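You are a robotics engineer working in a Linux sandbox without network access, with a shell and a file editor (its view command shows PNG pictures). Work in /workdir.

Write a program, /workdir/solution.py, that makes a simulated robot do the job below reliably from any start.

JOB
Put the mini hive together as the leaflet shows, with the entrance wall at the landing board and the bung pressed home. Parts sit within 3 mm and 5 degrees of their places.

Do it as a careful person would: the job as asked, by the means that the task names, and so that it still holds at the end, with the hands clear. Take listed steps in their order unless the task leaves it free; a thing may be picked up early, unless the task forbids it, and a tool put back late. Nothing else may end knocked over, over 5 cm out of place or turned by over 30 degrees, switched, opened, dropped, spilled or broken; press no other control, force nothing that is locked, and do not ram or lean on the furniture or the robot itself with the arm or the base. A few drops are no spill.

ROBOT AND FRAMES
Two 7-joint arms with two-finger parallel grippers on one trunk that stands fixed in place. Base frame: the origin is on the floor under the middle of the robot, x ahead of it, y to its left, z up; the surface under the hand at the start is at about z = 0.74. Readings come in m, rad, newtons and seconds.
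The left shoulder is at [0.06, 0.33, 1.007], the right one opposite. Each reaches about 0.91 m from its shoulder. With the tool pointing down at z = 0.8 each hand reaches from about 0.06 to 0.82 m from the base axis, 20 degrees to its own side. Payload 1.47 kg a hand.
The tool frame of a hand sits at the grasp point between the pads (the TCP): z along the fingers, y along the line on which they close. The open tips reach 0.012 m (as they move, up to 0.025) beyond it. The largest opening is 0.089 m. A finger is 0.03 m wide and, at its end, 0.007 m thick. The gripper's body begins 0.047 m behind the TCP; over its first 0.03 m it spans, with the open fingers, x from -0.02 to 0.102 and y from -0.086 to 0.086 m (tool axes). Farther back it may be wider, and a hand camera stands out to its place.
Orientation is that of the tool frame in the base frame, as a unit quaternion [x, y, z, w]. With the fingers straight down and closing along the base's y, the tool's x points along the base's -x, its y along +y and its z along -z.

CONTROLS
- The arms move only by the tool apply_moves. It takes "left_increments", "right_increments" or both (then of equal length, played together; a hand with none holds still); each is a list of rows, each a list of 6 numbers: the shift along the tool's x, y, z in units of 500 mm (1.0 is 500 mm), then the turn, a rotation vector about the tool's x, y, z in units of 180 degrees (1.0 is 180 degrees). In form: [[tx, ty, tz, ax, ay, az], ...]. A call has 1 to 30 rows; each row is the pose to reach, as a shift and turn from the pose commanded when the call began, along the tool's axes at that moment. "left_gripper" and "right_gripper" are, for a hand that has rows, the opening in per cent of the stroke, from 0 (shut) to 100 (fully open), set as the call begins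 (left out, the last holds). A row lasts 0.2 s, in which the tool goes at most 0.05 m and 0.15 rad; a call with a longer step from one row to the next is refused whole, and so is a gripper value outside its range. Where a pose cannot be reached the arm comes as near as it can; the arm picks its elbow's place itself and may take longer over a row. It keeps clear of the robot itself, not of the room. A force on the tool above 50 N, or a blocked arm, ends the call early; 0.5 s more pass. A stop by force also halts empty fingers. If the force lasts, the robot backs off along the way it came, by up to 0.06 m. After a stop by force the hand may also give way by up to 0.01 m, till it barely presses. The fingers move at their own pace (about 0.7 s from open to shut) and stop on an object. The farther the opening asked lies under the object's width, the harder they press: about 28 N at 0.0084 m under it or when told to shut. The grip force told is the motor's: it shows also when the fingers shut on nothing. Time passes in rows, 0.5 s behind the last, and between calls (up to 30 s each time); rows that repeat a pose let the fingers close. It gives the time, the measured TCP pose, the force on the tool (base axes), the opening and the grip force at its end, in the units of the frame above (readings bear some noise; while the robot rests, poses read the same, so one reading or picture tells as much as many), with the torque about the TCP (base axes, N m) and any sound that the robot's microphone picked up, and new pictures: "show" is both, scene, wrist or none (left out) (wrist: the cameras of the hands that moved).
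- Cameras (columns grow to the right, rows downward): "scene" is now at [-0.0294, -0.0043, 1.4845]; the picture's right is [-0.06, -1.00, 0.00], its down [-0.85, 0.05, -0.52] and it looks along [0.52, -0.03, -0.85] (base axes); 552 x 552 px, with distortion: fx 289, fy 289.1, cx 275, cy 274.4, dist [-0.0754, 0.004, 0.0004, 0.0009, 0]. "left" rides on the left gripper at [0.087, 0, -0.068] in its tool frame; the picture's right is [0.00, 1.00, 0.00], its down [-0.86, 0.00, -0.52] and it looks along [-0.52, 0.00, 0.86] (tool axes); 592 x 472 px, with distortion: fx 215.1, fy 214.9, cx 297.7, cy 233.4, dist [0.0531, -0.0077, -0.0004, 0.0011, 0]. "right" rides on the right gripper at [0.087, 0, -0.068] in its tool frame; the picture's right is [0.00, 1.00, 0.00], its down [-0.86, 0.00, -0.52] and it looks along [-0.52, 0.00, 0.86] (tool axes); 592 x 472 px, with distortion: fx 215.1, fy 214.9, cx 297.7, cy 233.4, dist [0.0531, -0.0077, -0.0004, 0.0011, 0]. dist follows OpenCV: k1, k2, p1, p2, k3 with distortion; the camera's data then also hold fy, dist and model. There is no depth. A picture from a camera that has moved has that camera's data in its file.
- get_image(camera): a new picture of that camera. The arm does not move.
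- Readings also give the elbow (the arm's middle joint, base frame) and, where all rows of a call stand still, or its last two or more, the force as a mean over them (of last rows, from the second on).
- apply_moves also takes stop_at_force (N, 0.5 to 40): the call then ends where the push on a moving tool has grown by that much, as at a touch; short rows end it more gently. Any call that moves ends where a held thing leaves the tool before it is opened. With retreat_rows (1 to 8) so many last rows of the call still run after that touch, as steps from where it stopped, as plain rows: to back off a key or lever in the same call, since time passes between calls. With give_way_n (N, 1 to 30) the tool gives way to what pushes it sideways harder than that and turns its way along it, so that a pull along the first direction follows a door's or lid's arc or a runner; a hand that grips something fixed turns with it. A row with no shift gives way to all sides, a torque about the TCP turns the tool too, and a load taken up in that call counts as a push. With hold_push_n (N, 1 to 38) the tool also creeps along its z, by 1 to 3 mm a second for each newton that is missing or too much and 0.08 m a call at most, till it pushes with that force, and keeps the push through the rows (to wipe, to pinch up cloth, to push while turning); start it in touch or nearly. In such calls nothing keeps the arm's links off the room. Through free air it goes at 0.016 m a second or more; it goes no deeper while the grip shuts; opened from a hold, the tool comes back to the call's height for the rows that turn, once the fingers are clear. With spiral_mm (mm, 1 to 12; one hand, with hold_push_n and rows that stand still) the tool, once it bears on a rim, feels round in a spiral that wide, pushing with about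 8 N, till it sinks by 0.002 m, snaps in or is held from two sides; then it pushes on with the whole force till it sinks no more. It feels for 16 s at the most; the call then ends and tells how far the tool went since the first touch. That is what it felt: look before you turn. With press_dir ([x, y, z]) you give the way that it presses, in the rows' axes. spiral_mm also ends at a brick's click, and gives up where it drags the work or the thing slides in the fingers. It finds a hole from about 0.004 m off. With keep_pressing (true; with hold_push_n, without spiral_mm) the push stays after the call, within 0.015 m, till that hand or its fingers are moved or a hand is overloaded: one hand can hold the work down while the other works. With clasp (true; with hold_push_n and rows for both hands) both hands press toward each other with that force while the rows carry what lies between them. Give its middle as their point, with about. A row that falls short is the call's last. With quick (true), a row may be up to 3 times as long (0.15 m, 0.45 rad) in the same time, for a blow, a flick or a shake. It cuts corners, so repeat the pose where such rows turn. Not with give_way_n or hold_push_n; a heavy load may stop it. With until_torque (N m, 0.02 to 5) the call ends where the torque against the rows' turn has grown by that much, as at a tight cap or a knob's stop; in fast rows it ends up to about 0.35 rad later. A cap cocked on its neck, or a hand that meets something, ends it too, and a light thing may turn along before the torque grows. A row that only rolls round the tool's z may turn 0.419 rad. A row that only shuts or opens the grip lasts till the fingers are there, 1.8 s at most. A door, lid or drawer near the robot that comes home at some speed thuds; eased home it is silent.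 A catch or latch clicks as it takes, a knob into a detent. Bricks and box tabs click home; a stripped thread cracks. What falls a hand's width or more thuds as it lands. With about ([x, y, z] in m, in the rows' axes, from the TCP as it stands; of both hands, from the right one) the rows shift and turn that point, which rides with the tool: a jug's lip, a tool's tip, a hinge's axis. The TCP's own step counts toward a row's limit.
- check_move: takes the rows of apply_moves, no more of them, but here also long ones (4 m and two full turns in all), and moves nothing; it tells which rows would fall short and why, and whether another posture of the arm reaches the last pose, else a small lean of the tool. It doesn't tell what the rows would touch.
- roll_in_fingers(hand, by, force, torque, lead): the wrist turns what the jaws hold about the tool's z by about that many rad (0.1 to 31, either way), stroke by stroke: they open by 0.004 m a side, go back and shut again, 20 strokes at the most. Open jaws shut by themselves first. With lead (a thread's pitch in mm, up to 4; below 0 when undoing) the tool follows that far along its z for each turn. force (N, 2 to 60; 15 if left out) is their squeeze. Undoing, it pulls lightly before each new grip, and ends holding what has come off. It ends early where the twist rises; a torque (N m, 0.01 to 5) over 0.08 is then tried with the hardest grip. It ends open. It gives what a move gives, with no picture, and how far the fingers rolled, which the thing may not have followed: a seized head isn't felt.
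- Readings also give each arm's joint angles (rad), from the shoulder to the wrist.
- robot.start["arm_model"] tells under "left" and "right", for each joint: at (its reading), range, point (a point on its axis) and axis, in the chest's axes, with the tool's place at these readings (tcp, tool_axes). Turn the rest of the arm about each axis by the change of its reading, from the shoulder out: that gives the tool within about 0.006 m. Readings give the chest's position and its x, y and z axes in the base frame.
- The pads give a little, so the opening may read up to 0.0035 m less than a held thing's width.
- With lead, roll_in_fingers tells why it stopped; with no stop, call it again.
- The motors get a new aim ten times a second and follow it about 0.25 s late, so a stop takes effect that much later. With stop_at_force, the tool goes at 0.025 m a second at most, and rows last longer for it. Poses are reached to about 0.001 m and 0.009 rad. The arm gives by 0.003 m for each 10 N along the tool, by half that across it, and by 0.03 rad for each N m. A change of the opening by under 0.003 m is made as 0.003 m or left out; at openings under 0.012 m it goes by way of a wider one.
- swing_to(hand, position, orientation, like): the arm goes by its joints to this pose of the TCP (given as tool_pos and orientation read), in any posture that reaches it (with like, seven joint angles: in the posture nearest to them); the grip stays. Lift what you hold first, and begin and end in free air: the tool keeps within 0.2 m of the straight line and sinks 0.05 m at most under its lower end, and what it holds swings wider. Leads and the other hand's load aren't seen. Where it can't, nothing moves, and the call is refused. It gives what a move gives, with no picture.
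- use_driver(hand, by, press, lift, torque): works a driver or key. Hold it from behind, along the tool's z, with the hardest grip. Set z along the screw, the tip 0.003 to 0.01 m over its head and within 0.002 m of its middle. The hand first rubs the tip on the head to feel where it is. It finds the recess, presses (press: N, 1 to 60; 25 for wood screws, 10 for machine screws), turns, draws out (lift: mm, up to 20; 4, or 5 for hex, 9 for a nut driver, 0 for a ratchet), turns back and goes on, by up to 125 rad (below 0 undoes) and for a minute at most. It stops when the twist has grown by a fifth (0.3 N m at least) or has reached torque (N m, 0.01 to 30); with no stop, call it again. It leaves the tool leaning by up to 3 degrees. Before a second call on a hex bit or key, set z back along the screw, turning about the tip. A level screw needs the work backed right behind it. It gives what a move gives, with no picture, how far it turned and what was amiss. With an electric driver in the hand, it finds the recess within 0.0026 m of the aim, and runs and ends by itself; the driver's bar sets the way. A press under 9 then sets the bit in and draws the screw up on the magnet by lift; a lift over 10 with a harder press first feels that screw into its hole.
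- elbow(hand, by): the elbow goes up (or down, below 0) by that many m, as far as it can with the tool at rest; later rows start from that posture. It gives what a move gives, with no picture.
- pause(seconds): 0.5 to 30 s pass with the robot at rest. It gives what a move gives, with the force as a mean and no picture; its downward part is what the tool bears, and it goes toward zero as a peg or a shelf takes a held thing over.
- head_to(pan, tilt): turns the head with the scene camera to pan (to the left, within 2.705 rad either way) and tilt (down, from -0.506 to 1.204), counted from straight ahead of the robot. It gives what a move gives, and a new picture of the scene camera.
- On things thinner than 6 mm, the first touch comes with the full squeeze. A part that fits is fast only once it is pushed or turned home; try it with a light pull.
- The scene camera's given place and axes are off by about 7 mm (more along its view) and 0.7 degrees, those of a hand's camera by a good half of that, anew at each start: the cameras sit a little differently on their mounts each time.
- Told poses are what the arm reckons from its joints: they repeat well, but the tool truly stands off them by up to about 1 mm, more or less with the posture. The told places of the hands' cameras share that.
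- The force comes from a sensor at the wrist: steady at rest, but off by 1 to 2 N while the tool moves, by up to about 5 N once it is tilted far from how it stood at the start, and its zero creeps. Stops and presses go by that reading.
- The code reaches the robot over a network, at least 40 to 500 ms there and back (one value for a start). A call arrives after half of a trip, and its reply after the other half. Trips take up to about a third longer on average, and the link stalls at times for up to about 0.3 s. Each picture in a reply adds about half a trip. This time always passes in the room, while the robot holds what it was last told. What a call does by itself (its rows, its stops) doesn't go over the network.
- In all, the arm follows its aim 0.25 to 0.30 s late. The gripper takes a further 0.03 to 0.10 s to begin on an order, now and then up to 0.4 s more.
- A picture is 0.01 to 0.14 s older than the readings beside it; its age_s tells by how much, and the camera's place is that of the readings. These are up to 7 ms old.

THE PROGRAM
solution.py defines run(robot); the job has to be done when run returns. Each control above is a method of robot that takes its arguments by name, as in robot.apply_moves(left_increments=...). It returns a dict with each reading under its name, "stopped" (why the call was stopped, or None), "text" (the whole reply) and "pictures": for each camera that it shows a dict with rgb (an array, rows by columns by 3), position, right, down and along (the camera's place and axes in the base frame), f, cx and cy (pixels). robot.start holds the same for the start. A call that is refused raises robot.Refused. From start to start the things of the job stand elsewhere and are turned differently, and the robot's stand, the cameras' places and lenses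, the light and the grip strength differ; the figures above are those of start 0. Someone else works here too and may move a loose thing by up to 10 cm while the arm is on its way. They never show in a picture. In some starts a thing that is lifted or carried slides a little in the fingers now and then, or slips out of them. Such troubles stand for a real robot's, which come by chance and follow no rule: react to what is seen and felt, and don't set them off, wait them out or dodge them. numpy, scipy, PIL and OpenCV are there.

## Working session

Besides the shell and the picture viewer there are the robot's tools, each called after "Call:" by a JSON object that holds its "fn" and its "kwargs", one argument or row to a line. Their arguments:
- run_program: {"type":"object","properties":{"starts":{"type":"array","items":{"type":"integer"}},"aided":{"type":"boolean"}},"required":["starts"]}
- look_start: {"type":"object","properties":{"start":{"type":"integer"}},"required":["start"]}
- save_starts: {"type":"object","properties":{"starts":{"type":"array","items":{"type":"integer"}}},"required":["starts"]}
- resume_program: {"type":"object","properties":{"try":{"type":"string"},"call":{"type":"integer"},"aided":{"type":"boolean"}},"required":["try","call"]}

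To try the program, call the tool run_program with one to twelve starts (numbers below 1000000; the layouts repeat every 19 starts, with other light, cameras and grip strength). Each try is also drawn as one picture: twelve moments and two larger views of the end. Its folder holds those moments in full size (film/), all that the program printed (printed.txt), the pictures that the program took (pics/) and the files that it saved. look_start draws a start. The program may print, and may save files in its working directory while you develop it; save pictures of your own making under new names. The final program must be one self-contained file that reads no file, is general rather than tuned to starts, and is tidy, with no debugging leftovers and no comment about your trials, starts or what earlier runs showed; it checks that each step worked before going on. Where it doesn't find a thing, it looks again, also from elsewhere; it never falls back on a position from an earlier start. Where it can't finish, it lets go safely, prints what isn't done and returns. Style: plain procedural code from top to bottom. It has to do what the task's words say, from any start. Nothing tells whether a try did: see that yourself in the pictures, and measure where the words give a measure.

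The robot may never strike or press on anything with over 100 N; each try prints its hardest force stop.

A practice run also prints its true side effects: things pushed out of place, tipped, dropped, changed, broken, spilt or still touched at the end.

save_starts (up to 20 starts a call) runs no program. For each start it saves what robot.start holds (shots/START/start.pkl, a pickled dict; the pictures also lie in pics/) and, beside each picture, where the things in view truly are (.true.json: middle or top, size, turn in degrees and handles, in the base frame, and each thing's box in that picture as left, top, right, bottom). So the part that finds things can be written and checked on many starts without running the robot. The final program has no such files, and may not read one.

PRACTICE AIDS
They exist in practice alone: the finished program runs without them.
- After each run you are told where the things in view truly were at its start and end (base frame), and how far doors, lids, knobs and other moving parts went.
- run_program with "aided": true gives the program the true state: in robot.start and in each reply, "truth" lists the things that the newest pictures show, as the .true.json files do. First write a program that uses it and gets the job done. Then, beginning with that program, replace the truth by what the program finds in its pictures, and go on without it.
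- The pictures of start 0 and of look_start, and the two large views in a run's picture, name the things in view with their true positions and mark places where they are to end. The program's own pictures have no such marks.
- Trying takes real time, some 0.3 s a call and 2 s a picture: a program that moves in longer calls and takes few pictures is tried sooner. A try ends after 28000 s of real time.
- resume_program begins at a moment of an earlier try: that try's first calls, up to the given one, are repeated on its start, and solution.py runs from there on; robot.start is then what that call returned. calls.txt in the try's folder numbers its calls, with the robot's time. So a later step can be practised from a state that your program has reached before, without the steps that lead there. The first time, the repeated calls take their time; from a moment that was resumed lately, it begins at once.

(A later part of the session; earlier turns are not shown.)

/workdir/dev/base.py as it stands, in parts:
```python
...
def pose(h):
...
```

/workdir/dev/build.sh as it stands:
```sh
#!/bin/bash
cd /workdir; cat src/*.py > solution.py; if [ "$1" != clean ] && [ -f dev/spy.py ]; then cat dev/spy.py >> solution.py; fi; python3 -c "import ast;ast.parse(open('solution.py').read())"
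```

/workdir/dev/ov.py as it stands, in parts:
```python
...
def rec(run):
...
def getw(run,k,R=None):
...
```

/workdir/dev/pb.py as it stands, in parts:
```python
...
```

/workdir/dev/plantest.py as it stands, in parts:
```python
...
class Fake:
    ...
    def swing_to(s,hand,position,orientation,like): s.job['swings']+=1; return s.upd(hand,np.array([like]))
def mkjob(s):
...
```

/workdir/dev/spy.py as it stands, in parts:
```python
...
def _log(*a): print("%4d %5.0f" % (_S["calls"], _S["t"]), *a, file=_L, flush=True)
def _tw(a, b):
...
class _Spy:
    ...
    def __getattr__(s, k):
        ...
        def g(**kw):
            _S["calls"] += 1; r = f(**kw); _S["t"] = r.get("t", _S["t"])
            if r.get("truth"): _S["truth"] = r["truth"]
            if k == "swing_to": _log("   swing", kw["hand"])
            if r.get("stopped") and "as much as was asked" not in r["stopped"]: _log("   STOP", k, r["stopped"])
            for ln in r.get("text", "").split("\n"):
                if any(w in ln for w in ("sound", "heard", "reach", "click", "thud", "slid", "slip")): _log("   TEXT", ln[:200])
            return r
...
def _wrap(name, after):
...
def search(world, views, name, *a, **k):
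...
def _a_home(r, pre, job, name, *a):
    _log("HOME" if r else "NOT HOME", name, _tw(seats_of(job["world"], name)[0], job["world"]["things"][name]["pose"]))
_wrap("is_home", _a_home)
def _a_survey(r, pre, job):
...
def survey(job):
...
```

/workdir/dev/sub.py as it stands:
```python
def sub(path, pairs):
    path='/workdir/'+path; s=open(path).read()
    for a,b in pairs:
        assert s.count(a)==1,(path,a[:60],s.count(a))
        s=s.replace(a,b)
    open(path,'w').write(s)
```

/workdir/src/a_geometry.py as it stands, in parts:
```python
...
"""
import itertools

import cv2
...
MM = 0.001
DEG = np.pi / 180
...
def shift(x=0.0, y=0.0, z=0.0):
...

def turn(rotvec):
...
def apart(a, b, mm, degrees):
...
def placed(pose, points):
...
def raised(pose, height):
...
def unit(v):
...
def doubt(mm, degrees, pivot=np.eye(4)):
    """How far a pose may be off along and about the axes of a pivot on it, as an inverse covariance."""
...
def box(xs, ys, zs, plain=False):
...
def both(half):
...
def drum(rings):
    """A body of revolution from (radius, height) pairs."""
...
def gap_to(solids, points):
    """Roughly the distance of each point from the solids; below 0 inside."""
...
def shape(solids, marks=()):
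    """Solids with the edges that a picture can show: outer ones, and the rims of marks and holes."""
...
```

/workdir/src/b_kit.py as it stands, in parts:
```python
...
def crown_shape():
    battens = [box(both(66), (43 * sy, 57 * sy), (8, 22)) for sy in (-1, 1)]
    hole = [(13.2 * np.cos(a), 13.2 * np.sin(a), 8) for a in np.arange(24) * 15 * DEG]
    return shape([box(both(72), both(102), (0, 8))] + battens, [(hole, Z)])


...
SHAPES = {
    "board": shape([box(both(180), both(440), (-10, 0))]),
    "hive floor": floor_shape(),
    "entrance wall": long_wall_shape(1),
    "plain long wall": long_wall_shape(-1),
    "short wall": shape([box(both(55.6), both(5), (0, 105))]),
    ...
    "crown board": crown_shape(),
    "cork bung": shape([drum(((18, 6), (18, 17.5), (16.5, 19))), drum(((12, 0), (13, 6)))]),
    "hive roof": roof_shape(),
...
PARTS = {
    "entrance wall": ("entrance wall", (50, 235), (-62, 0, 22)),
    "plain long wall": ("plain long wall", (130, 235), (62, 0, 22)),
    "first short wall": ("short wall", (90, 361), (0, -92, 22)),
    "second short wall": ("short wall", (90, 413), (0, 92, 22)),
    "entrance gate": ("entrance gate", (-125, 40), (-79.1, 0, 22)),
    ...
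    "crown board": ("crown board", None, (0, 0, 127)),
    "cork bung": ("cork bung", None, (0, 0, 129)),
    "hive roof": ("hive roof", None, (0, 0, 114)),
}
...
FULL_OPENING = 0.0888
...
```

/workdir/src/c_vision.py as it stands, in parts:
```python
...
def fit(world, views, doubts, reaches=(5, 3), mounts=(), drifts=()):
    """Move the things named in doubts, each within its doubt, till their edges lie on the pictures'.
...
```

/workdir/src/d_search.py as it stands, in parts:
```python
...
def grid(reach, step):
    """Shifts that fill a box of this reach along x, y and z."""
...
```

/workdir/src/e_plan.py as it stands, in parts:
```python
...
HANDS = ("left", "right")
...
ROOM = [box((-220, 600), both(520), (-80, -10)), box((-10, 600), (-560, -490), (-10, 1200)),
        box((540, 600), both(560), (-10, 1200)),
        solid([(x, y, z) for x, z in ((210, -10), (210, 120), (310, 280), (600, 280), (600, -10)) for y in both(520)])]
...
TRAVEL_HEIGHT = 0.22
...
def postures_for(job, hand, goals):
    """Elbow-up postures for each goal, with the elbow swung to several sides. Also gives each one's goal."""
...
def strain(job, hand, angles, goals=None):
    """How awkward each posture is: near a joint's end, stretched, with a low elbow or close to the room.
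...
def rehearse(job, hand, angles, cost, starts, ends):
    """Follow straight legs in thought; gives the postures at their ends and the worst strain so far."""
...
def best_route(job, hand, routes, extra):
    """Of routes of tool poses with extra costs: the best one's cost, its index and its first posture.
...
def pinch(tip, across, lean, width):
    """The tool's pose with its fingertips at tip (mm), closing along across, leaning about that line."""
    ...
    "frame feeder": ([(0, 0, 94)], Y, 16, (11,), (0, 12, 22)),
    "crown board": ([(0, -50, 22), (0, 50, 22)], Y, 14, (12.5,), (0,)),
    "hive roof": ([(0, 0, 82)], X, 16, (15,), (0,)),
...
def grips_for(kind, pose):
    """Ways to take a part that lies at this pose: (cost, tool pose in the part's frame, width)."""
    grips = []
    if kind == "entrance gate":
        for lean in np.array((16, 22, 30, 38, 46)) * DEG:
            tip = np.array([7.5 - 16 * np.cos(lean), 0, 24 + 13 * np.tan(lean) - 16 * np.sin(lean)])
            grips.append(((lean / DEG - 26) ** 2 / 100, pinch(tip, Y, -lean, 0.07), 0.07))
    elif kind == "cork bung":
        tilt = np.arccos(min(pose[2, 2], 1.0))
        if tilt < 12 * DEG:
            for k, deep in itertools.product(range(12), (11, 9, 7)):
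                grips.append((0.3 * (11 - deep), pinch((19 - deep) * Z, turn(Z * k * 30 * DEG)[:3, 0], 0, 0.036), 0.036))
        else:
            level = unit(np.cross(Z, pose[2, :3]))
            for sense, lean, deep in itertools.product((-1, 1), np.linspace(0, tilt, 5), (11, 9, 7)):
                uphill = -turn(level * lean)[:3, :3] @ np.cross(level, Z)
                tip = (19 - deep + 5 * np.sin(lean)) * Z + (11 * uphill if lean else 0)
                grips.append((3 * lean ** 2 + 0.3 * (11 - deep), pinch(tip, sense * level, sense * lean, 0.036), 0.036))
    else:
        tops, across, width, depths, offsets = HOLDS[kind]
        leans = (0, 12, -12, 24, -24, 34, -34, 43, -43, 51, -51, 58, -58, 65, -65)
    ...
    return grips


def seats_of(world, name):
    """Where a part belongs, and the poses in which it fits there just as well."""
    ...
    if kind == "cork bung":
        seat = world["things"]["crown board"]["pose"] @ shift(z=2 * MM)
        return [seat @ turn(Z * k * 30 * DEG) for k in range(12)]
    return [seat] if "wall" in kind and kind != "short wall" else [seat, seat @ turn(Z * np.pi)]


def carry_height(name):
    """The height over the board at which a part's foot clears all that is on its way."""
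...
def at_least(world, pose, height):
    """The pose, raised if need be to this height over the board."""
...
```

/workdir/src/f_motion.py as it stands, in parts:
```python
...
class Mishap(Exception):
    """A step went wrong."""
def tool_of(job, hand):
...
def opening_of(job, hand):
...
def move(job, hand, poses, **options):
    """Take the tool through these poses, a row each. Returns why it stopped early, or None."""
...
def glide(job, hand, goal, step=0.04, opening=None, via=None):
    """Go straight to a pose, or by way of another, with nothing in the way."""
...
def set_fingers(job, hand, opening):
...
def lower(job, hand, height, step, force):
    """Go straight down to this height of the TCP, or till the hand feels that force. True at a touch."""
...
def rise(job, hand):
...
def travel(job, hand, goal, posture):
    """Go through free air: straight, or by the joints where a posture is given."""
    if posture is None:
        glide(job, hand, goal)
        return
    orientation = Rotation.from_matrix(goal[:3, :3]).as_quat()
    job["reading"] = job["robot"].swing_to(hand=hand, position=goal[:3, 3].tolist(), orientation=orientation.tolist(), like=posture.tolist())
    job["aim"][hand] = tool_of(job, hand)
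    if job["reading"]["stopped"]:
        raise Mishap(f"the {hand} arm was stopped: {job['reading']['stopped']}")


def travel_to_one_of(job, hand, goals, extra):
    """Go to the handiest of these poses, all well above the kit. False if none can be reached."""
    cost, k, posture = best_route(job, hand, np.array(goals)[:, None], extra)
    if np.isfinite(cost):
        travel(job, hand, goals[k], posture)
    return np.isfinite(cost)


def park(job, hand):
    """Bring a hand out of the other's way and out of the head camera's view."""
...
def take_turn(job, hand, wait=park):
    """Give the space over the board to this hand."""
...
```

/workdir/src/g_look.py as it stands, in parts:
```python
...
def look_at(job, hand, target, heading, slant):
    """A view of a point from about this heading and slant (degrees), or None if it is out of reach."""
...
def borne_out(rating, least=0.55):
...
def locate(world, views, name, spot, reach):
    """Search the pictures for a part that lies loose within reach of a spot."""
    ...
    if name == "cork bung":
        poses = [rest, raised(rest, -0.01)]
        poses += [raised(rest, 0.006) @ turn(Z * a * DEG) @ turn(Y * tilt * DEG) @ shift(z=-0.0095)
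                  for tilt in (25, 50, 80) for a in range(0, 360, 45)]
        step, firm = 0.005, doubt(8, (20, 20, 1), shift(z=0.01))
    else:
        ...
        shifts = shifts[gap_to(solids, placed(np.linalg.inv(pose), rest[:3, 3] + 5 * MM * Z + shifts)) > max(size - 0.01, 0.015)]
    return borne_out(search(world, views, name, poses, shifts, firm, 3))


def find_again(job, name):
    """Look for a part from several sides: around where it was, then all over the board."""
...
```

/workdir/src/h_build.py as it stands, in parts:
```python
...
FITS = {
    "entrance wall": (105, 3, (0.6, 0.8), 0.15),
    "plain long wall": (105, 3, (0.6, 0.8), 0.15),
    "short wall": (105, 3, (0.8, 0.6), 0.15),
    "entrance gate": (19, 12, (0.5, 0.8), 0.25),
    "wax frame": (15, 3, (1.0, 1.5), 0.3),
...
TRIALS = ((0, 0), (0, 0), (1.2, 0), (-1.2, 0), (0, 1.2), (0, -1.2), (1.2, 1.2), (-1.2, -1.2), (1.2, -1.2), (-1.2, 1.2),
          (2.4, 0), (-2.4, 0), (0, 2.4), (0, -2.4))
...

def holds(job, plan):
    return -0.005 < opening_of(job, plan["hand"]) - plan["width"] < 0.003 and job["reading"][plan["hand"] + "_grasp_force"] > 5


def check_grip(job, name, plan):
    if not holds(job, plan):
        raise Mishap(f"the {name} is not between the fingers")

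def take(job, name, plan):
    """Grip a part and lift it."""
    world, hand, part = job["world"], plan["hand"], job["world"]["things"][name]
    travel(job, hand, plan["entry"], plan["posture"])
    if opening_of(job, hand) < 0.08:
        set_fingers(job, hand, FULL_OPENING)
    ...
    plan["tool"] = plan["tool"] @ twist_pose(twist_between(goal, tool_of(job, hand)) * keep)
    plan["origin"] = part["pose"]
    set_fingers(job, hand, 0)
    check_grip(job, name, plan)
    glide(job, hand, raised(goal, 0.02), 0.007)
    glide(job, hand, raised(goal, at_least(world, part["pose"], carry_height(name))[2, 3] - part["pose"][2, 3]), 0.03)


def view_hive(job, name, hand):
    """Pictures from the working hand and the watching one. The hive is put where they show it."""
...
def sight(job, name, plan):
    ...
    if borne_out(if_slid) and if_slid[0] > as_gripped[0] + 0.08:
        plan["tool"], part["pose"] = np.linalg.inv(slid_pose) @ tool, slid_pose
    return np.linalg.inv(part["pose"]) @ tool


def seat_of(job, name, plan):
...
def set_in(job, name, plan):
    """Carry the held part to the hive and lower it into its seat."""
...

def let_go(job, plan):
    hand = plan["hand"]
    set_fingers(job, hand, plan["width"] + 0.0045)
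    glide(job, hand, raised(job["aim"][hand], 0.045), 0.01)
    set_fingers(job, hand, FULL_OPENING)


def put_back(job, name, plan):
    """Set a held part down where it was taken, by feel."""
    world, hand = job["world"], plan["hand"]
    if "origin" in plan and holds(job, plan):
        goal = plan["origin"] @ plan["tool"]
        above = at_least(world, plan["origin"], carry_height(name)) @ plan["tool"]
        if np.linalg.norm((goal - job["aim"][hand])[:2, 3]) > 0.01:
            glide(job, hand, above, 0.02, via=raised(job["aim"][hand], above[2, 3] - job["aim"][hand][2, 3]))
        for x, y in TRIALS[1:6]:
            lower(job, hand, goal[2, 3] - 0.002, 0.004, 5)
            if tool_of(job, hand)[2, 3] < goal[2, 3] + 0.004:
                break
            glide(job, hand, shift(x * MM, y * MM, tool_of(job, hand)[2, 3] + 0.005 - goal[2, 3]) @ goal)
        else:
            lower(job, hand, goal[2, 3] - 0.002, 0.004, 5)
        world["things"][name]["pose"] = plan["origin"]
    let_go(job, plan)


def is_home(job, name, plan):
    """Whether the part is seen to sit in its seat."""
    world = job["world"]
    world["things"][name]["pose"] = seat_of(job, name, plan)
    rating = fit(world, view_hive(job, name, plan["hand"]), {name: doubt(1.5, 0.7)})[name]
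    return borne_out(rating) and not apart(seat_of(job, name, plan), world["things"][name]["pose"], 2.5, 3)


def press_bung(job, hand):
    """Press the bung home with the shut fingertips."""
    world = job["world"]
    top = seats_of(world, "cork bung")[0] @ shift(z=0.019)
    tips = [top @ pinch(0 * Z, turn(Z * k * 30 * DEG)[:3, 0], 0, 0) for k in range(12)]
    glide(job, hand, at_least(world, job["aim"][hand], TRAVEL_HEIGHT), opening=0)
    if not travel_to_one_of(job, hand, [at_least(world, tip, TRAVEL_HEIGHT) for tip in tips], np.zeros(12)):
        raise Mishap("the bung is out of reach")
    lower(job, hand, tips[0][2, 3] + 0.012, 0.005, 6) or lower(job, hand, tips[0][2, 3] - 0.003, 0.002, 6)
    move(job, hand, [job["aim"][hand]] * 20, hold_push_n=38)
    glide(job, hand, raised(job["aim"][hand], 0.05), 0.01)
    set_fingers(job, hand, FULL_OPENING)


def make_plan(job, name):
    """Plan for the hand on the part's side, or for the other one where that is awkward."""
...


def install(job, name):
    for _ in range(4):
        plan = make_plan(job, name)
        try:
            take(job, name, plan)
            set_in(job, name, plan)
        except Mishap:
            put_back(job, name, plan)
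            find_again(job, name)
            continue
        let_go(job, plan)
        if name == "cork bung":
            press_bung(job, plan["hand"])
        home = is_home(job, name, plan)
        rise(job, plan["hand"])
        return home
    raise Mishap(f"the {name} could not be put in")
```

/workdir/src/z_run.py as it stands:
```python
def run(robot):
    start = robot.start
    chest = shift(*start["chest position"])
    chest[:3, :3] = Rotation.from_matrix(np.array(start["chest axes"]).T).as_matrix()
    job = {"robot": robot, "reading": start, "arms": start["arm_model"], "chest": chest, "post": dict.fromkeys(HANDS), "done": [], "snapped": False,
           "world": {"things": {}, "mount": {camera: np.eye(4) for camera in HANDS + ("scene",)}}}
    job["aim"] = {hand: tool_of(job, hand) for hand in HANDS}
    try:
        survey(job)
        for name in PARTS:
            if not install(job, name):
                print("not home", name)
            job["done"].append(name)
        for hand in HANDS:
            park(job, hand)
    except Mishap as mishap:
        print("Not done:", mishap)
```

```bash
cd /workdir/dev; python3 - <<'E'
from sub import sub
sub('src/b_kit.py',[
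('''    battens = [box(both(66), (43 * sy, 57 * sy), (8, 22)) for sy in (-1, 1)]
    hole = [(13.2 * np.cos(a), 13.2 * np.sin(a), 8) for a in np.arange(24) * 15 * DEG]
    return shape([box(both(72), both(102), (0, 8))] + battens, [(hole, Z)])''',
'''    battens = [box(both(66.3), (42.4 * sy, 56 * sy), (8, 22)) for sy in (-1, 1)]
    hole = [(13.4 * np.cos(a), 13.4 * np.sin(a), 8) for a in np.arange(24) * 15 * DEG]
    return shape([box(both(72.4), both(102.4), (0, 8))] + battens, [(hole, Z)])'''),
('shape([box(both(180), both(440), (-10, 0))]),','shape([box(both(180), both(440), (-10, 0)), box((-130, -120), (2, 78), (0, 11), plain=True)]),'),
('drum(((18, 6), (18, 17.5), (16.5, 19))), drum(((12, 0), (13, 6)))','drum(((18, 6.7), (18, 17.5), (16.5, 19))), drum(((11.7, 0), (13, 6.7)))'),
('("cork bung", None, (0, 0, 129))','("cork bung", None, (0, 0, 128.5))'),
('(0, 0, 114)','(0, 0, 115.5)'),
])
sub('src/e_plan.py',[
('([(0, -50, 22), (0, 50, 22)], Y, 14','([(0, -49.2, 22), (0, 49.2, 22)], Y, 14'),
('''        tilt = np.arccos(min(pose[2, 2], 1.0))
        if tilt < 12 * DEG:
            for k, deep in itertools.product(range(12), (11, 9, 7)):
                grips.append((0.3 * (11 - deep), pinch((19 - deep) * Z, turn(Z * k * 30 * DEG)[:3, 0], 0, 0.036), 0.036))
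        else:
            level = unit(np.cross(Z, pose[2, :3]))
            for sense, lean, deep in itertools.product((-1, 1), np.linspace(0, tilt, 5), (11, 9, 7)):
                uphill = -turn(level * lean)[:3, :3] @ np.cross(level, Z)
                tip = (19 - deep + 5 * np.sin(lean)) * Z + (11 * uphill if lean else 0)
                grips.append((3 * lean ** 2 + 0.3 * (11 - deep), pinch(tip, sense * level, sense * lean, 0.036), 0.036))
''','''        level = unit(np.cross(Z, pose[2, :3]))
        lines = (level, -level) if pose[2, 2] < np.cos(10 * DEG) else [turn(Z * a * DEG)[:3, 0] for a in range(0, 360, 45)]
        for across, lean, deep in itertools.product(lines, np.arange(-56, 57, 14) * DEG, (11, 8.5)):
            uphill = -np.sign(lean) * turn(across * lean)[:3, :3] @ np.cross(across, Z)
            tip = (19 - deep + 5 * np.sin(abs(lean))) * Z + 10 * uphill
            grips.append((5 * lean ** 2 + 0.8 * (11 - deep), pinch(tip, across, lean, 0.036), 0.036))
'''),
('''shift(z=2 * MM)
        return [seat @ turn(Z * k * 30 * DEG) for k in range(12)]''','''shift(z=1.5 * MM)
        return [seat @ turn(Z * a * DEG) for a in range(0, 360, 45)]'''),
])
sub('src/g_look.py',[
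('''    return borne_out(search(world, views, name, poses, shifts, firm, 3))
''','''    rating = search(world, views, name, poses, shifts, firm, 3)
    return borne_out(find_bung_tilt(world, views) if name == "cork bung" else rating)


def find_bung_tilt(world, views):
    """The bung's outline hardly shows its tilt: try many about its middle, and favour those in which it can rest."""
    bung, middle, results = world["things"]["cork bung"], shift(z=0.0095), []
    spot, corners = shift(*(bung["pose"] @ middle)[:3, 3]), np.concatenate([s["corners"] for s in bung["shape"]["solids"]])
    levels = world["things"]["board"]["pose"][2, 3] - np.array((0, 0.01))
    for tilt, heading in [(0, 0), *itertools.product((15, 30, 45, 60, 85), range(0, 360, 45))]:
        bung["pose"] = spot @ turn(Z * heading * DEG) @ turn(Y * tilt * DEG) @ np.linalg.inv(middle)
        rating = fit(world, views, {"cork bung": doubt(3, (10, 10, 1) if tilt else 0.1, middle)})["cork bung"]
        afloat = abs(placed(bung["pose"], corners)[:, 2].min() - levels).min()
        results.append((rating[0] - 20 * afloat + 0.04 * (tilt == 0), rating, bung["pose"]))
    _, rating, bung["pose"] = max(results, key=lambda r: r[0])
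    return rating
'''),
])
E
cat > tb3.py <<'E'
from ov import *
for a in sys.argv[1:]:
    run,ks=a.split(':'); R=rec(run)
    for k in map(int,ks.split(',')):
        w,vs,n=getw(run,k,R); t0=time.time(); r=find_bung_tilt(w,vs); p=w['things']['cork bung']['pose']
        print(run,k,len(vs),'q%.2f n%d'%r,(placed(p,np.array([0,0,0.0095]))*1e3).round(1),'tilt %.0f dir %.0f'%(np.degrees(np.arccos(min(1,p[2,2]))),np.degrees(np.arctan2(p[1,2],p[0,2]))),'%.1fs'%(time.time()-t0))
E
python3 tb3.py 014_start0:12,13,159,162 014_start2:12,13 014_start10:12 014_start5:13 014_start8:13 014_start14:12 & python3 pb.py 0 7 9 10 16 1 13 3 6 12; wait
```

```text
014_start0 12 4 q0.74 n159 [ 232.2 -178.5  756.6] tilt 55 dir -180 2.1s
014_start0 13 3 q0.65 n113 [ 232.6 -179.1  756.1] tilt 56 dir 175 1.8s
014_start0 159 3 q0.59 n110 [ 232.1 -179.   756.7] tilt 52 dir 178 1.3s
014_start0 162 3 q0.72 n114 [ 230.5 -176.7  755.6] tilt 49 dir 172 1.4s
014_start2 12 4 q0.63 n60 [ 307.  -157.9  743.6] tilt 35 dir -97 1.5s
014_start2 13 3 q0.71 n115 [ 307.2 -167.6  760.2] tilt 6 dir 176 1.2s
014_start10 12 4 q0.71 n185 [ 376.7 -303.7  754.1] tilt 28 dir 178 1.7s
014_start5 13 4 q0.75 n164 [ 398.7 -201.   759.4] tilt 0 dir 30 1.3s
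014_start8 13 4 q0.79 n167 [ 389.6 -284.6  760.3] tilt 0 dir 78 1.6s
014_start14 12 4 q0.77 n123 [ 515.2 -250.   760. ] tilt 0 dir 176 1.5s
0 [0.233, -0.179, 0.756] 55 right cost 13.7 z [-0.02  0.   -1.  ] x [-1.    0.    0.02] -> z [-0.59  0.59 -0.56] x [-0.4   0.4   0.83] tip [-5.59  0.   20.44]
0 [0.233, -0.179, 0.756] 55 left cost 8.7 z [ 0.45  0.   -0.89] x [-0.89  0.   -0.45] -> z [-0.33 -0.33 -0.88] x [-0.62 -0.62  0.47] tip [-8.83  0.   15.04]
7 [0.322, -0.264, 0.749] 0 right cost 3.3 z [-0.24  0.   -0.97] x [-0.97  0.    0.24] -> z [-0.24  0.   -0.97] x [-0.97  0.    0.24] tip [-9.7   0.   11.63]
7 [0.322, -0.264, 0.749] 0 left cost 7.8 z [-0.33 -0.33 -0.88] x [-0.62 -0.62  0.47] -> z [-0.   -0.47 -0.88] x [-0.   -0.88  0.47] tip [-6.24 -6.24 17.54]
9 [0.276, -0.277, 0.751] 7 right cost 4.6 z [-0.36  0.   -0.93] x [-0.93  0.    0.36] -> z [-0.47  0.   -0.88] x [-0.88  0.    0.47] tip [-8.83  0.   15.04]
9 [0.276, -0.277, 0.751] 7 left cost 5.5 z [ 0.29 -0.17 -0.94] x [-0.65  0.69 -0.32] -> z [ 0.17 -0.17 -0.97] x [-0.69  0.69 -0.24] tip [ 6.86 -6.86 11.63]
10 [0.377, -0.304, 0.754] 28 right cost 5.2 z [ 0.24  0.   -0.97] x [-0.97  0.   -0.24] -> z [-0.17  0.17 -0.97] x [-0.69  0.69  0.24] tip [-9.7   0.   11.63]
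10 [0.377, -0.304, 0.754] 28 left None
16 [0.329, -0.223, 0.754] 36 right cost 7.3 z [ 0.14  0.   -0.99] x [-0.99  0.   -0.14] -> z [-0.33  0.33 -0.88] x [-0.62  0.62  0.47] tip [-8.83  0.   15.04]
16 [0.329, -0.223, 0.754] 36 left cost 7.4 z [ 0.77  0.   -0.64] x [-0.64  0.   -0.77] -> z [ 0.24  0.   -0.97] x [-0.97  0.   -0.24] tip [ 9.7   0.   11.63]
1 [0.269, -0.287, 0.759] 0 right cost 4.1 z [-0.24  0.   -0.97] x [-0.97  0.    0.24] -> z [-0.24  0.   -0.97] x [-0.97  0.    0.24] tip [-9.7   0.   11.63]
1 [0.269, -0.287, 0.759] 0 left cost 5.3 z [-0.17 -0.17 -0.97] x [ 0.69  0.69 -0.24] -> z [-0.   -0.24 -0.97] x [ 0.    0.97 -0.24] tip [-6.86 -6.86 11.63]
13 [0.25, -0.283, 0.759] 0 right cost 4.6 z [-0.24  0.   -0.97] x [-0.97  0.    0.24] -> z [-0.24  0.   -0.97] x [-0.97  0.    0.24] tip [-9.7   0.   11.63]
13 [0.25, -0.283, 0.759] 0 left cost 6.1 z [-0.17 -0.17 -0.97] x [ 0.69  0.69 -0.24] -> z [-0.   -0.24 -0.97] x [ 0.    0.97 -0.24] tip [-6.86 -6.86 11.63]
3 [0.331, -0.301, 0.759] 0 right cost 3.4 z [ 0.  0. -1.] x [-1.  0.  0.] -> z [ 0.  0. -1.] x [-1.  0.  0.] tip [0. 0. 8.]
3 [0.331, -0.301, 0.759] 0 left cost 4.3 z [-0.   -0.24 -0.97] x [-0.   -0.97  0.24] -> z [-0.   -0.24 -0.97] x [-0.   -0.97  0.24] tip [-0.   -9.7  11.63]
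6 [0.288, -0.343, 0.759] 0 right cost 3.6 z [-0.24  0.   -0.97] x [-0.97  0.    0.24] -> z [-0.24  0.   -0.97] x [-0.97  0.    0.24] tip [-9.7   0.   11.63]
6 [0.288, -0.343, 0.759] 0 left cost 6.0 z [-0.33 -0.33 -0.88] x [ 0.62  0.62 -0.47] -> z [-0.   -0.47 -0.88] x [ 0.    0.88 -0.47] tip [-6.24 -6.24 15.04]
12 [0.383, -0.315, 0.759] 0 right cost 2.8 z [ 0.  0. -1.] x [-1.  0.  0.] -> z [ 0.  0. -1.] x [-1.  0.  0.] tip [0. 0. 8.]
12 [0.383, -0.315, 0.759] 0 left cost 4.8 z [ 0.17 -0.17 -0.97] x [ 0.69 -0.69  0.24] -> z [ 0.17 -0.17 -0.97] x [ 0.69 -0.69  0.24] tip [ 6.86 -6.86 11.63]
```

```bash
cd /workdir/dev; python3 - <<'E'
from sub import sub
sub('src/g_look.py',[
('''    levels = world["things"]["board"]["pose"][2, 3] - np.array((0, 0.01))
''','''    ground, back = SHAPES["board"]["solids"] + ROOM, np.linalg.inv(world["things"]["board"]["pose"])
'''),
('''        rating = fit(world, views, {"cork bung": doubt(3, (10, 10, 1) if tilt else 0.1, middle)})["cork bung"]
        afloat = abs(placed(bung["pose"], corners)[:, 2].min() - levels).min()
        results.append((rating[0] - 20 * afloat + 0.04 * (tilt == 0), rating, bung["pose"]))
    _, rating, bung["pose"] = max(results, key=lambda r: r[0])
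    return rating
''','''        share, amount = fit(world, views, {"cork bung": doubt(3, (10, 10, 1) if tilt else 0.1, middle)})["cork bung"]
        afloat = abs(gap_to(ground, placed(back @ bung["pose"], corners)).min())
        results.append(((share - 20 * afloat + 0.04 * (tilt == 0), amount), bung["pose"]))
    rating, bung["pose"] = max(results, key=lambda r: r[0])
    return rating
'''),
])
E
cat > tb4.py <<'E'
from ov import *
for a in sys.argv[1:]:
    run,ks=a.split(':'); R=rec(run)
    for k in map(int,ks.split(',')):
        w,vs,n=getw(run,k,R); t0=time.time(); b=w['things']['board']['pose']; p0=w['things']['cork bung']['pose']
        ok=locate(w,vs,'cork bung',*((b,(0.24,0.5,0)) if len(vs)==4 else (p0,(0.13,0.13,0)))); p=w['things']['cork bung']['pose']; t1=time.time()-t0
        r=find_bung_tilt(w,vs)
        print(run,k,len(vs),ok,'q%.2f n%d'%r,(placed(p,np.array([0,0,0.0095]))*1e3).round(1),'tilt %.0f dir %.0f'%(np.degrees(np.arccos(min(1,p[2,2]))),np.degrees(np.arctan2(p[1,2],p[0,2]))),'%.1fs'%t1)
E
python3 tb4.py 014_start0:12,13,159,162 014_start2:12,13 & python3 tb4.py 014_start10:12 014_start5:13 014_start8:13 014_start14:12; wait
```

```text
014_start0 12 4 False q0.69 n159 [ 230.6 -177.1  752.1] tilt 58 dir -177 12.0s
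014_start0 13 3 True q0.64 n113 [ 232.5 -179.   756.2] tilt 56 dir 175 4.7s
014_start0 159 3 True q0.59 n109 [ 232.1 -179.   756.8] tilt 52 dir 177 2.6s
014_start0 162 3 True q0.72 n116 [ 230.6 -176.7  755.5] tilt 49 dir 172 2.8s
014_start2 12 4 False q0.50 n86 [ 306.6 -156.3  749.3] tilt 48 dir -98 11.8s
014_start2 13 3 True q0.70 n115 [ 307.2 -167.6  760.1] tilt 6 dir 176 4.7s
014_start10 12 4 True q0.71 n184 [ 376.6 -303.8  753.9] tilt 28 dir 178 11.9s
014_start5 13 4 True q0.79 n164 [ 398.7 -201.   759.4] tilt 0 dir 28 9.8s
014_start8 13 4 True q0.82 n167 [ 389.6 -284.6  760.3] tilt 0 dir 78 9.5s
014_start14 12 4 True q0.80 n121 [ 515.2 -249.9  760.1] tilt 0 dir 175 12.4s
```

```bash
cd /workdir/dev; python3 - <<'E'
from sub import sub
sub('src/g_look.py',[
('''        poses = [rest, raised(rest, -0.01)]
        poses += [raised(rest, 0.006) @ turn(Z * a * DEG) @ turn(Y * tilt * DEG) @ shift(z=-0.0095)
                  for tilt in (25, 50, 80) for a in range(0, 360, 45)]
''','''        poses = [raised(rest, -0.003)] + [raised(rest, 0.007) @ turn(Z * a * DEG) @ turn(Y * tilt * DEG) @ shift(z=-0.0095)
                                          for tilt in (40, 80) for a in range(0, 360, 45)]
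'''),
])
E
python3 tb4.py 014_start0:12,13,159,162 014_start2:12,13 & python3 tb4.py 014_start10:12 014_start5:13 014_start8:13 014_start14:12; wait
```

```text
014_start0 12 4 False q0.53 n145 [ 233.  -175.8  750.3] tilt 0 dir 145 10.1s
014_start0 13 3 True q0.64 n113 [ 232.6 -179.1  756.2] tilt 56 dir 175 2.0s
014_start0 159 3 True q0.59 n109 [ 232.3 -179.1  756.8] tilt 53 dir 177 4.1s
014_start0 162 3 True q0.71 n116 [ 230.4 -176.8  755.9] tilt 47 dir 170 2.7s
014_start2 12 4 True q0.72 n134 [ 306.4 -167.9  760.6] tilt 0 dir 69 7.8s
014_start2 13 3 True q0.70 n115 [ 307.2 -167.6  760.1] tilt 6 dir 176 4.6s
014_start10 12 4 True q0.71 n184 [ 376.6 -303.8  754. ] tilt 28 dir 178 11.0s
014_start5 13 4 True q0.79 n164 [ 398.7 -201.   759.4] tilt 0 dir 28 7.6s
014_start8 13 4 True q0.82 n167 [ 389.6 -284.6  760.3] tilt 0 dir 78 9.4s
014_start14 12 4 True q0.80 n121 [ 515.2 -250.   760. ] tilt 0 dir 177 8.6s
```

```bash
cd /workdir/dev; cat > fp.py <<'E'
from ov import *
# would an absent part be "seen" in its seat?  uses the last views taken before each part was put in
for run in sys.argv[1:]:
    R=rec(run); out=[]; names=list(PARTS)
    for i,n in enumerate(names):
        ks=[k for k,r in enumerate(R) if r['names']==[names[i-1] if i else 'x'] and len(r['views'])==2]
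        if not ks: continue
        w,vs,_=getw(run,ks[-1],R); w['things'][n]['pose']=s=seats_of(w,n)[0]
        r=fit(w,vs,{n:doubt(1.5,0.7)})[n]; out.append('%d:%.2f/%d%s'%(i,*r,'*' if apart(s,w['things'][n]['pose'],2.5,3) else ''))
    print(run,' '.join(out))
E
python3 fp.py 014_start0 014_start2 014_start5 & python3 fp.py 014_start8 014_start10 014_start14; wait
```

```text
014_start0 1:0.47/205 2:0.32/68 3:0.41/43 4:0.44/36 5:0.34/55 6:0.28/170 7:0.24/166 8:0.29/162 9:0.22/204 10:0.36/644 11:0.25/83 12:0.32/491
014_start2 1:0.57/232 2:0.41/150 3:0.45/45 4:0.58/32 5:0.37/54 6:0.31/169 7:0.27/167 8:0.33/171 9:0.31/199* 10:0.48/556 11:0.30/100 12:0.32/505
014_start5 1:0.47/205 2:0.50/90 3:0.19/92 4:0.47/35 5:0.36/57 6:0.29/172 7:0.24/169 8:0.22/161 9:0.26/232 10:0.43/512 11:0.28/90 12:0.30/520
014_start8 1:0.50/249 2:0.33/145 3:0.49/7 4:0.48/36 5:0.43/51 6:0.34/175 7:0.27/164 8:0.26/160 9:0.31/234 10:0.39/556 11:0.38/104 12:0.37/525
014_start10 1:0.52/204 2:0.55/49 3:0.40/31 4:0.42/36 5:0.32/54 6:0.23/150 7:0.21/139 8:0.24/113 9:0.13/206 10:0.32/656 11:0.25/98 12:0.30/499
014_start14 1:0.43/196 2:0.39/80 3:0.24/40 4:0.46/36 5:0.42/56 6:0.31/173 7:0.25/170 8:0.30/162 9:0.26/237 10:0.42/487 11:0.38/86 12:0.32/514
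```

```bash
cd /workdir/dev; python3 - <<'E'
from sub import sub
s=open('/workdir/src/h_build.py').read()
a=s.index('def put_back'); b=s.index('def make_plan'); c=s.index('def install')
new='''def put_back(job, name, plan):
    """Set the held part down where it was taken, by feel; failing that, on what lies under it."""
    world, hand = job["world"], plan["hand"]
    goal, above = plan["origin"] @ plan["tool"], at_least(world, plan["origin"], carry_height(name)) @ plan["tool"]
    world["things"][name]["pose"] = plan["origin"]
    with contextlib.suppress(Mishap):
        if np.linalg.norm((goal - job["aim"][hand])[:2, 3]) > 0.01:
            glide(job, hand, above, 0.02, via=raised(job["aim"][hand], above[2, 3] - job["aim"][hand][2, 3]))
        for x, y in TRIALS[2:6]:
            lower(job, hand, goal[2, 3] - 0.002, 0.004, 5)
            if tool_of(job, hand)[2, 3] < goal[2, 3] + 0.004:
                return
            glide(job, hand, shift(x * MM, y * MM, tool_of(job, hand)[2, 3] + 0.005 - goal[2, 3]) @ goal)
    lower(job, hand, goal[2, 3] - 0.002, 0.004, 5)


def press_bung(job, hand):
    """Press the bung with the shut fingertips till it is heard to snap home."""
    world = job["world"]
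    top = seats_of(world, "cork bung")[0] @ shift(z=0.019)
    tips = [top @ pinch(0 * Z, turn(Z * a * DEG)[:3, 0], 0, 0) for a in range(0, 360, 30)]
    glide(job, hand, at_least(world, job["aim"][hand], TRAVEL_HEIGHT), opening=0)
    if not travel_to_one_of(job, hand, [at_least(world, tip, TRAVEL_HEIGHT) for tip in tips], np.zeros(12)):
        raise Mishap("the cork bung is out of reach")
    for _ in range(3):
        if not lower(job, hand, tips[0][2, 3] + 0.012, 0.005, 6):
            lower(job, hand, tips[0][2, 3] - 0.003, 0.002, 6)
        move(job, hand, [job["aim"][hand]] * 20, hold_push_n=38)
        glide(job, hand, raised(job["aim"][hand], tips[0][2, 3] + 0.04 - job["aim"][hand][2, 3]), 0.01)
        if job["snapped"]:
            break
    set_fingers(job, hand, FULL_OPENING)


def seen_on_hive(job, name, plan):
    """Look for a part in its seat, and from more sides if need be; it may also have stuck on its way down."""
    world, hand, part = job["world"], plan["hand"], job["world"]["things"][name]
    part["pose"] = seat_of(job, name, plan)
    views = view_hive(job, name, hand)
    part["pose"] = seat = seat_of(job, name, plan)
    if borne_out(fit(world, views, {name: doubt(1.5, 0.7)})[name], 0.64):
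        return True
    rise(job, hand)
    views += filter(None, [look_at(job, hand, seat[:3, 3], heading, 25) for heading in (-40, 40)])
    height = (FITS[PARTS[name][0]][0] + 10) * MM / 2
    if borne_out(search(world, views, name, [raised(seat, height)], grid((0.015, 0.015, height), 0.003), doubt(3, 4)), 0.6):
        return True
    part["pose"] = plan["origin"]
    return False


'''
s=s[:a]+new+s[b:c]+'''def install(job, name):
    """Put one part in its place. Where that goes wrong, find the part again and start over."""
    for _ in range(6):
        plan, job["snapped"] = make_plan(job, name), False
        try:
            take(job, name, plan)
            set_in(job, name, plan)
            released = True
        except Mishap as mishap:
            print(f"Starting over: {mishap}.")
            released = "origin" in plan and not holds(job, plan)
            if "origin" in plan and not released:
                put_back(job, name, plan)
        let_go(job, plan)
        if not (released and seen_on_hive(job, name, plan)):
            find_again(job, name)
            continue
        if name == "cork bung" and not apart(seat_of(job, name, plan), job["world"]["things"][name]["pose"], 8, 180):
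            press_bung(job, plan["hand"])
            if job["snapped"] or not seen_on_hive(job, name, plan): pass
        if not apart(seat_of(job, name, plan), job["world"]["things"][name]["pose"], 2.5, 3):
            return
    raise Mishap(f"the {name} could not be put in")
'''
open('/workdir/src/h_build.py','w').write(s)
E
```

```text
(no output)
```

```bash
cd /workdir/dev; python3 - <<'E'
from sub import sub
s=open('/workdir/src/h_build.py').read()
c=s.index('def install')
s=s[:c]+'''def install(job, name):
    """Put one part in its place. Where that goes wrong, find the part again and start over."""
    part = job["world"]["things"][name]
    for _ in range(6):
        plan, job["snapped"] = make_plan(job, name), False
        try:
            take(job, name, plan)
            set_in(job, name, plan)
            let_go(job, plan)
            if name == "cork bung":
                press_bung(job, plan["hand"])
            released = True
        except Mishap as mishap:
            print(f"Starting over: {mishap}.")
            released = "origin" in plan and not holds(job, plan)
            if "origin" in plan and not released:
                put_back(job, name, plan)
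            let_go(job, plan)
        if not (released and seen_on_hive(job, name, plan)) and not job["snapped"]:
            find_again(job, name)
        elif job["snapped"] or not apart(seat_of(job, name, plan), part["pose"], 2.5, 3):
            return
    raise Mishap(f"the {name} could not be put in")


'''
open('/workdir/src/h_build.py','w').write(s)
sub('src/h_build.py',[
('''    travel(job, hand, plan["entry"], plan["posture"])
''','''    if not travel(job, hand, plan["entry"], plan["posture"]):
        raise Mishap(f"the {hand} arm finds no way to the {name}")
'''),
('''    plan["origin"] = part["pose"]
    set_fingers(job, hand, 0)
    check_grip(job, name, plan)
''','''    set_fingers(job, hand, 0)
    check_grip(job, name, plan)
    plan["origin"] = part["pose"]
'''),
('''        plan["tool"], part["pose"] = np.linalg.inv(slid_pose) @ tool, slid_pose
''','''        plan["tool"], part["pose"] = np.linalg.inv(slid_pose) @ tool, slid_pose
    elif not borne_out(as_gripped, 0.45):
        raise Mishap(f"the {name} sits askew in the fingers")
'''),
])
sub('src/f_motion.py',[
('''    """Go through free air: straight, or by the joints where a posture is given."""
    if posture is None:
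        glide(job, hand, goal)
        return
    orientation = Rotation.from_matrix(goal[:3, :3]).as_quat()
    job["reading"] = job["robot"].swing_to(hand=hand, position=goal[:3, 3].tolist(), orientation=orientation.tolist(), like=posture.tolist())
    job["aim"][hand] = tool_of(job, hand)
    if job["reading"]["stopped"]:
        raise Mishap(f"the {hand} arm was stopped: {job['reading']['stopped']}")
''','''    """Go through free air: straight, or by the joints where a posture is given. False if the arm refuses."""
    if posture is None:
        glide(job, hand, goal)
        return True
    orientation = Rotation.from_matrix(goal[:3, :3]).as_quat().tolist()
    try:
        job["reading"] = job["robot"].swing_to(hand=hand, position=goal[:3, 3].tolist(), orientation=orientation, like=posture.tolist())
    except job["robot"].Refused:
        return False
    job["aim"][hand] = tool_of(job, hand)
    if job["reading"]["stopped"]:
        raise Mishap(f"the {hand} arm was stopped: {job['reading']['stopped']}")
    return True
'''),
('''    cost, k, posture = best_route(job, hand, np.array(goals)[:, None], extra)
    if np.isfinite(cost):
        travel(job, hand, goals[k], posture)
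    return np.isfinite(cost)
''','''    extra = np.array(extra, float)
    for _ in range(4):
        cost, k, posture = best_route(job, hand, np.array(goals)[:, None], extra)
        if np.isfinite(cost) and travel(job, hand, goals[k], posture):
            return True
        extra[k] = np.inf
    return False
'''),
])
sub('src/a_geometry.py',[('import itertools\n','import contextlib\nimport itertools\n')])
open('/workdir/src/z_run.py','w').write('''def run(robot):
    start = robot.start
    chest = shift(*start["chest position"])
    chest[:3, :3] = Rotation.from_matrix(np.array(start["chest axes"]).T).as_matrix()
    world = {"things": {}, "mount": {camera: np.eye(4) for camera in HANDS + ("scene",)}}
    job = {"robot": robot, "reading": start, "arms": start["arm_model"], "chest": chest, "world": world,
           "post": dict.fromkeys(HANDS), "done": [], "snapped": False}
    job["aim"] = {hand: tool_of(job, hand) for hand in HANDS}
    try:
        survey(job)
        for name in PARTS:
            install(job, name)
            job["done"].append(name)
        print("The hive is built.")
    except (Mishap, robot.Refused) as trouble:
        print(f"Stopped: {trouble}. Not put in: {', '.join(name for name in PARTS if name not in job['done'])}.")
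    for hand in sorted(HANDS, key=lambda hand: job["post"][hand] == "working"):
        if job["post"][hand]:
            with contextlib.suppress(Mishap, robot.Refused):
                rise(job, hand)
                park(job, hand)
''')
sub('dev/spy.py',[('''    _log("HOME" if r else "NOT HOME", name, _tw(seats_of(job["world"], name)[0], job["world"]["things"][name]["pose"]))
_wrap("is_home", _a_home)''','''    s, p = seat_of(job, name, a[0]), job["world"]["things"][name]["pose"]
    _log("HOME" if r and not apart(s, p, 2.5, 3) else "NOT HOME", name, _tw(s, p))
_wrap("seen_on_hive", _a_home)'''),
('''            _S["calls"] += 1; r = f(**kw); _S["t"]''','''            _S["calls"] += 1
            try: r = f(**kw)
            except s.Refused as e: _log("   STOP refused", k, str(e)[:200]); raise
            _S["t"]''')])
E
sed -n '/^def park/,/^def watch/p' ../src/f_motion.py
```

```text
def park(job, hand):
    """Bring a hand out of the other's way and out of the head camera's view."""
    if job["post"][hand] != "parked":
        rise(job, hand)
        spot = shift(0.22, 0.47 * SIDE[hand], 1.08) @ turn(Y * np.pi)
        if not travel_to_one_of(job, hand, [spot @ turn(Z * k * 45 * DEG) for k in range(8)], np.zeros(8)):
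            raise Mishap(f"the {hand} hand finds no way to its parking place")
        job["post"][hand] = "parked"


def watch(job, hand):
```

```bash
cd /workdir/dev; python3 - <<'E'
from sub import sub
sub('src/z_run.py',[('''    for hand in sorted(HANDS, key=lambda hand: job["post"][hand] == "working"):
        if job["post"][hand]:
            with contextlib.suppress(Mishap, robot.Refused):
                rise(job, hand)
                park(job, hand)
''','''    for hand in HANDS:
        if job["post"][hand]:
            with contextlib.suppress(Mishap, robot.Refused):
                park(job, hand)
''')])
sub('src/h_build.py',[
('''def holds(job, plan):
    return -0.005 < opening_of(job, plan["hand"]) - plan["width"] < 0.003 and job["reading"][plan["hand"] + "_grasp_force"] > 5


def check_grip(job, name, plan):
    if not holds(job, plan):
''','''def holds_something(job, hand):
    return opening_of(job, hand) > 0.003 and job["reading"][hand + "_grasp_force"] > 5


def check_grip(job, name, plan):
    if not (holds_something(job, plan["hand"]) and -0.005 < opening_of(job, plan["hand"]) - plan["width"] < 0.003):
'''),
('not holds(job, plan)\n','not holds_something(job, plan["hand"])\n'),
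('''def let_go(job, plan):
    hand = plan["hand"]
    set_fingers(job, hand, plan["width"] + 0.0045)
''','''def let_go(job, plan):
    hand = plan["hand"]
    set_fingers(job, hand, max(plan["width"], opening_of(job, hand)) + 0.0045)
'''),
])
E
./build.sh; timeout 550 python3 plantest.py 1 3 9 13 & timeout 550 python3 plantest.py 14 4 18 6; wait
```

```text
 1 [ 0.42 -0.2 ]  L1/0 L2/24 L6/34 L0/0 L3/22s L4/0 L3/12 L3/12 L6/24s L7/34 R3/0 R4/14 R0/0 25s
14 [ 0.62 -0.1 ]  L2/24 L!23/58s NONE L2/24 L1/22 L4/24 L5/34 L6/24 L6/34 R!5/12 R1/12 R4/14 R4/12 31s
 3 [ 0.42 -0.2 ]  L1/0 L2/24 L6/43 L0/0 L3/22s L3/0 L3/12 L3/12 L4/24 L6/34 R3/0 R3/0 R0/0 21s
 4 [ 0.57 -0.15]  L2/24 R!8/43s R!8/43 L1/12 L2/22 L4/24 L4/24 L5/24 L7/34s R!3/0 R1/0 R3/0 R0/0 27s
 9 [ 0.47 -0.2 ]  L1/12 L3/34 R!3/12 L1/12 L3/22s L4/12 L3/12 L4/24 L6/24 R!5/12s R1/0 R5/21 R1/0 24s
18 [ 0.57 -0.1 ]  L1/12s L7/43 L6/34 L1/12 L3/22s L4/12 L3/12 L4/24 L5/24 L7/34s R1/0 R3/0 R0/0 24s
13 [ 0.42 -0.2 ]  L1/0 L2/24 L6/34 L0/0 L3/22s L4/0 L3/12 L3/12 L6/24s L7/34 R2/0 R4/14 R0/0 20s
 6 [ 0.42 -0.2 ]  L1/0 L2/24 L6/34 L1/0 L2/22 L3/0 L3/12 L3/12 L4/24 L6/34 R3/0s R4/14 R0/0 16s
```

```bash
cd /workdir/dev; cat > pb3.py <<'E'
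from plantest import *
import plantest
G=best_route.__globals__
_br=best_route
def br(job,hand,routes,extra):
    r=_br(job,hand,routes,extra)
    if routes.shape[1]>1:
        now=np.array(job['reading'][hand+'_joint angles']); sw,idx=postures_for(job,hand,routes[:,0]); c=strain(job,hand,sw,routes[idx,0]); n0=np.isfinite(c).sum(); a=sw; cc=c.copy()
        for leg in range(1,routes.shape[1]): a,cc=rehearse(job,hand,a,cc,routes[idx,leg-1],routes[idx,leg])
        ok=np.isfinite(cc); path=np.zeros(len(sw),bool)
        for part in np.arange(0.1,1,0.1): path|=np.isinf(strain(job,hand,now+part*(sw-now)))
        print('   ',hand,job['post'],'now',now,'routes',len(routes),'entry ok',n0,'route ok',ok.sum(),'best %.1f'%(cc+np.array(extra)[idx]).min(),'swing ok',(ok&~path).sum(),'->%.1f'%r[0])
    return r
G['best_route']=br
job=mkjob(int(sys.argv[1])); w=job['world']; take_turn(job,'left')
for n in list(PARTS)[:3]:
    print(n)
    try: p=make_plan(job,n)
    except Mishap: continue
    h=p['hand']; seat=seats_of(w,n)[0]@p['swivel']; travel(job,h,p['entry'],p['posture']); glide(job,h,at_least(w,seat@p['tool'],0.22)); w['things'][n]['pose']=seats_of(w,n)[0]
E
python3 pb3.py 14; grep PLAN ../runs/014_start14/log.txt | head -6
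```

```text
entrance wall
    left {'left': 'working', 'right': 'watching'} now [ 0.63 -0.4  -0.26  2.02 -0.1   1.5  -2.74] routes 91 entry ok 236 route ok 148 best 1.7 swing ok 147 ->2.1
plain long wall
    left {'left': 'working', 'right': 'watching'} now [ 0.72  0.73 -0.32  1.1   0.63  1.19 -1.28] routes 73 entry ok 108 route ok 3 best 21.2 swing ok 2 ->23.5
    right {'left': 'parked', 'right': 'working'} now [ 1.46 -0.96 -1.21  2.17 -0.82  1.14 -2.45] routes 73 entry ok 0 route ok 0 best inf swing ok 0 ->inf
    left {'left': 'working', 'right': 'parked'} now [ 0.32 -1.14 -0.48  2.38 -0.45  1.83 -0.8 ] routes 73 entry ok 108 route ok 3 best 21.2 swing ok 3 ->23.2
first short wall
    left {'left': 'working', 'right': 'watching'} now [-0.02  1.23  0.93  0.72  0.12  1.05 -1.37] routes 50 entry ok 110 route ok 18 best 7.8 swing ok 6 ->8.2
    right {'left': 'parked', 'right': 'working'} now [ 1.45 -0.93 -1.21  2.17 -0.79  1.12 -2.46] routes 50 entry ok 0 route ok 0 best inf swing ok 0 ->inf
    left {'left': 'working', 'right': 'parked'} now [-2.57  1.27  2.62  2.36 -0.55  1.96 -2.17] routes 50 entry ok 110 route ok 18 best 7.8 swing ok 0 ->inf
    right {'left': 'parked', 'right': 'working'} now [ 0.57 -1.27 -0.53  2.36 -0.54  1.95 -2.18] routes 50 entry ok 0 route ok 0 best inf swing ok 0 ->inf
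  20    57 PLAN entrance wall left cost 1.8 lean 24 x [ 0.  -0.9  0.4] tcp [ 4. 10. 98.]
  47    92 PLAN plain long wall left cost 21.6 lean 58 x [ 0.  -0.5  0.8] tcp [ -4.  46. 103.]
  48    98 PLAN plain long wall right None
  49   102 PLAN plain long wall left cost 22.5 lean 58 x [ 0.  -0.5  0.8] tcp [ -4.  46. 103.]
  80   145 PLAN first short wall left cost 7.9 lean 43 x [0.7 0.  0.7] tcp [-17.   0. 100.]
 110   186 PLAN second short wall left cost 1.6 lean 12 x [1.  0.  0.2] tcp [-20.   0.  99.]
```

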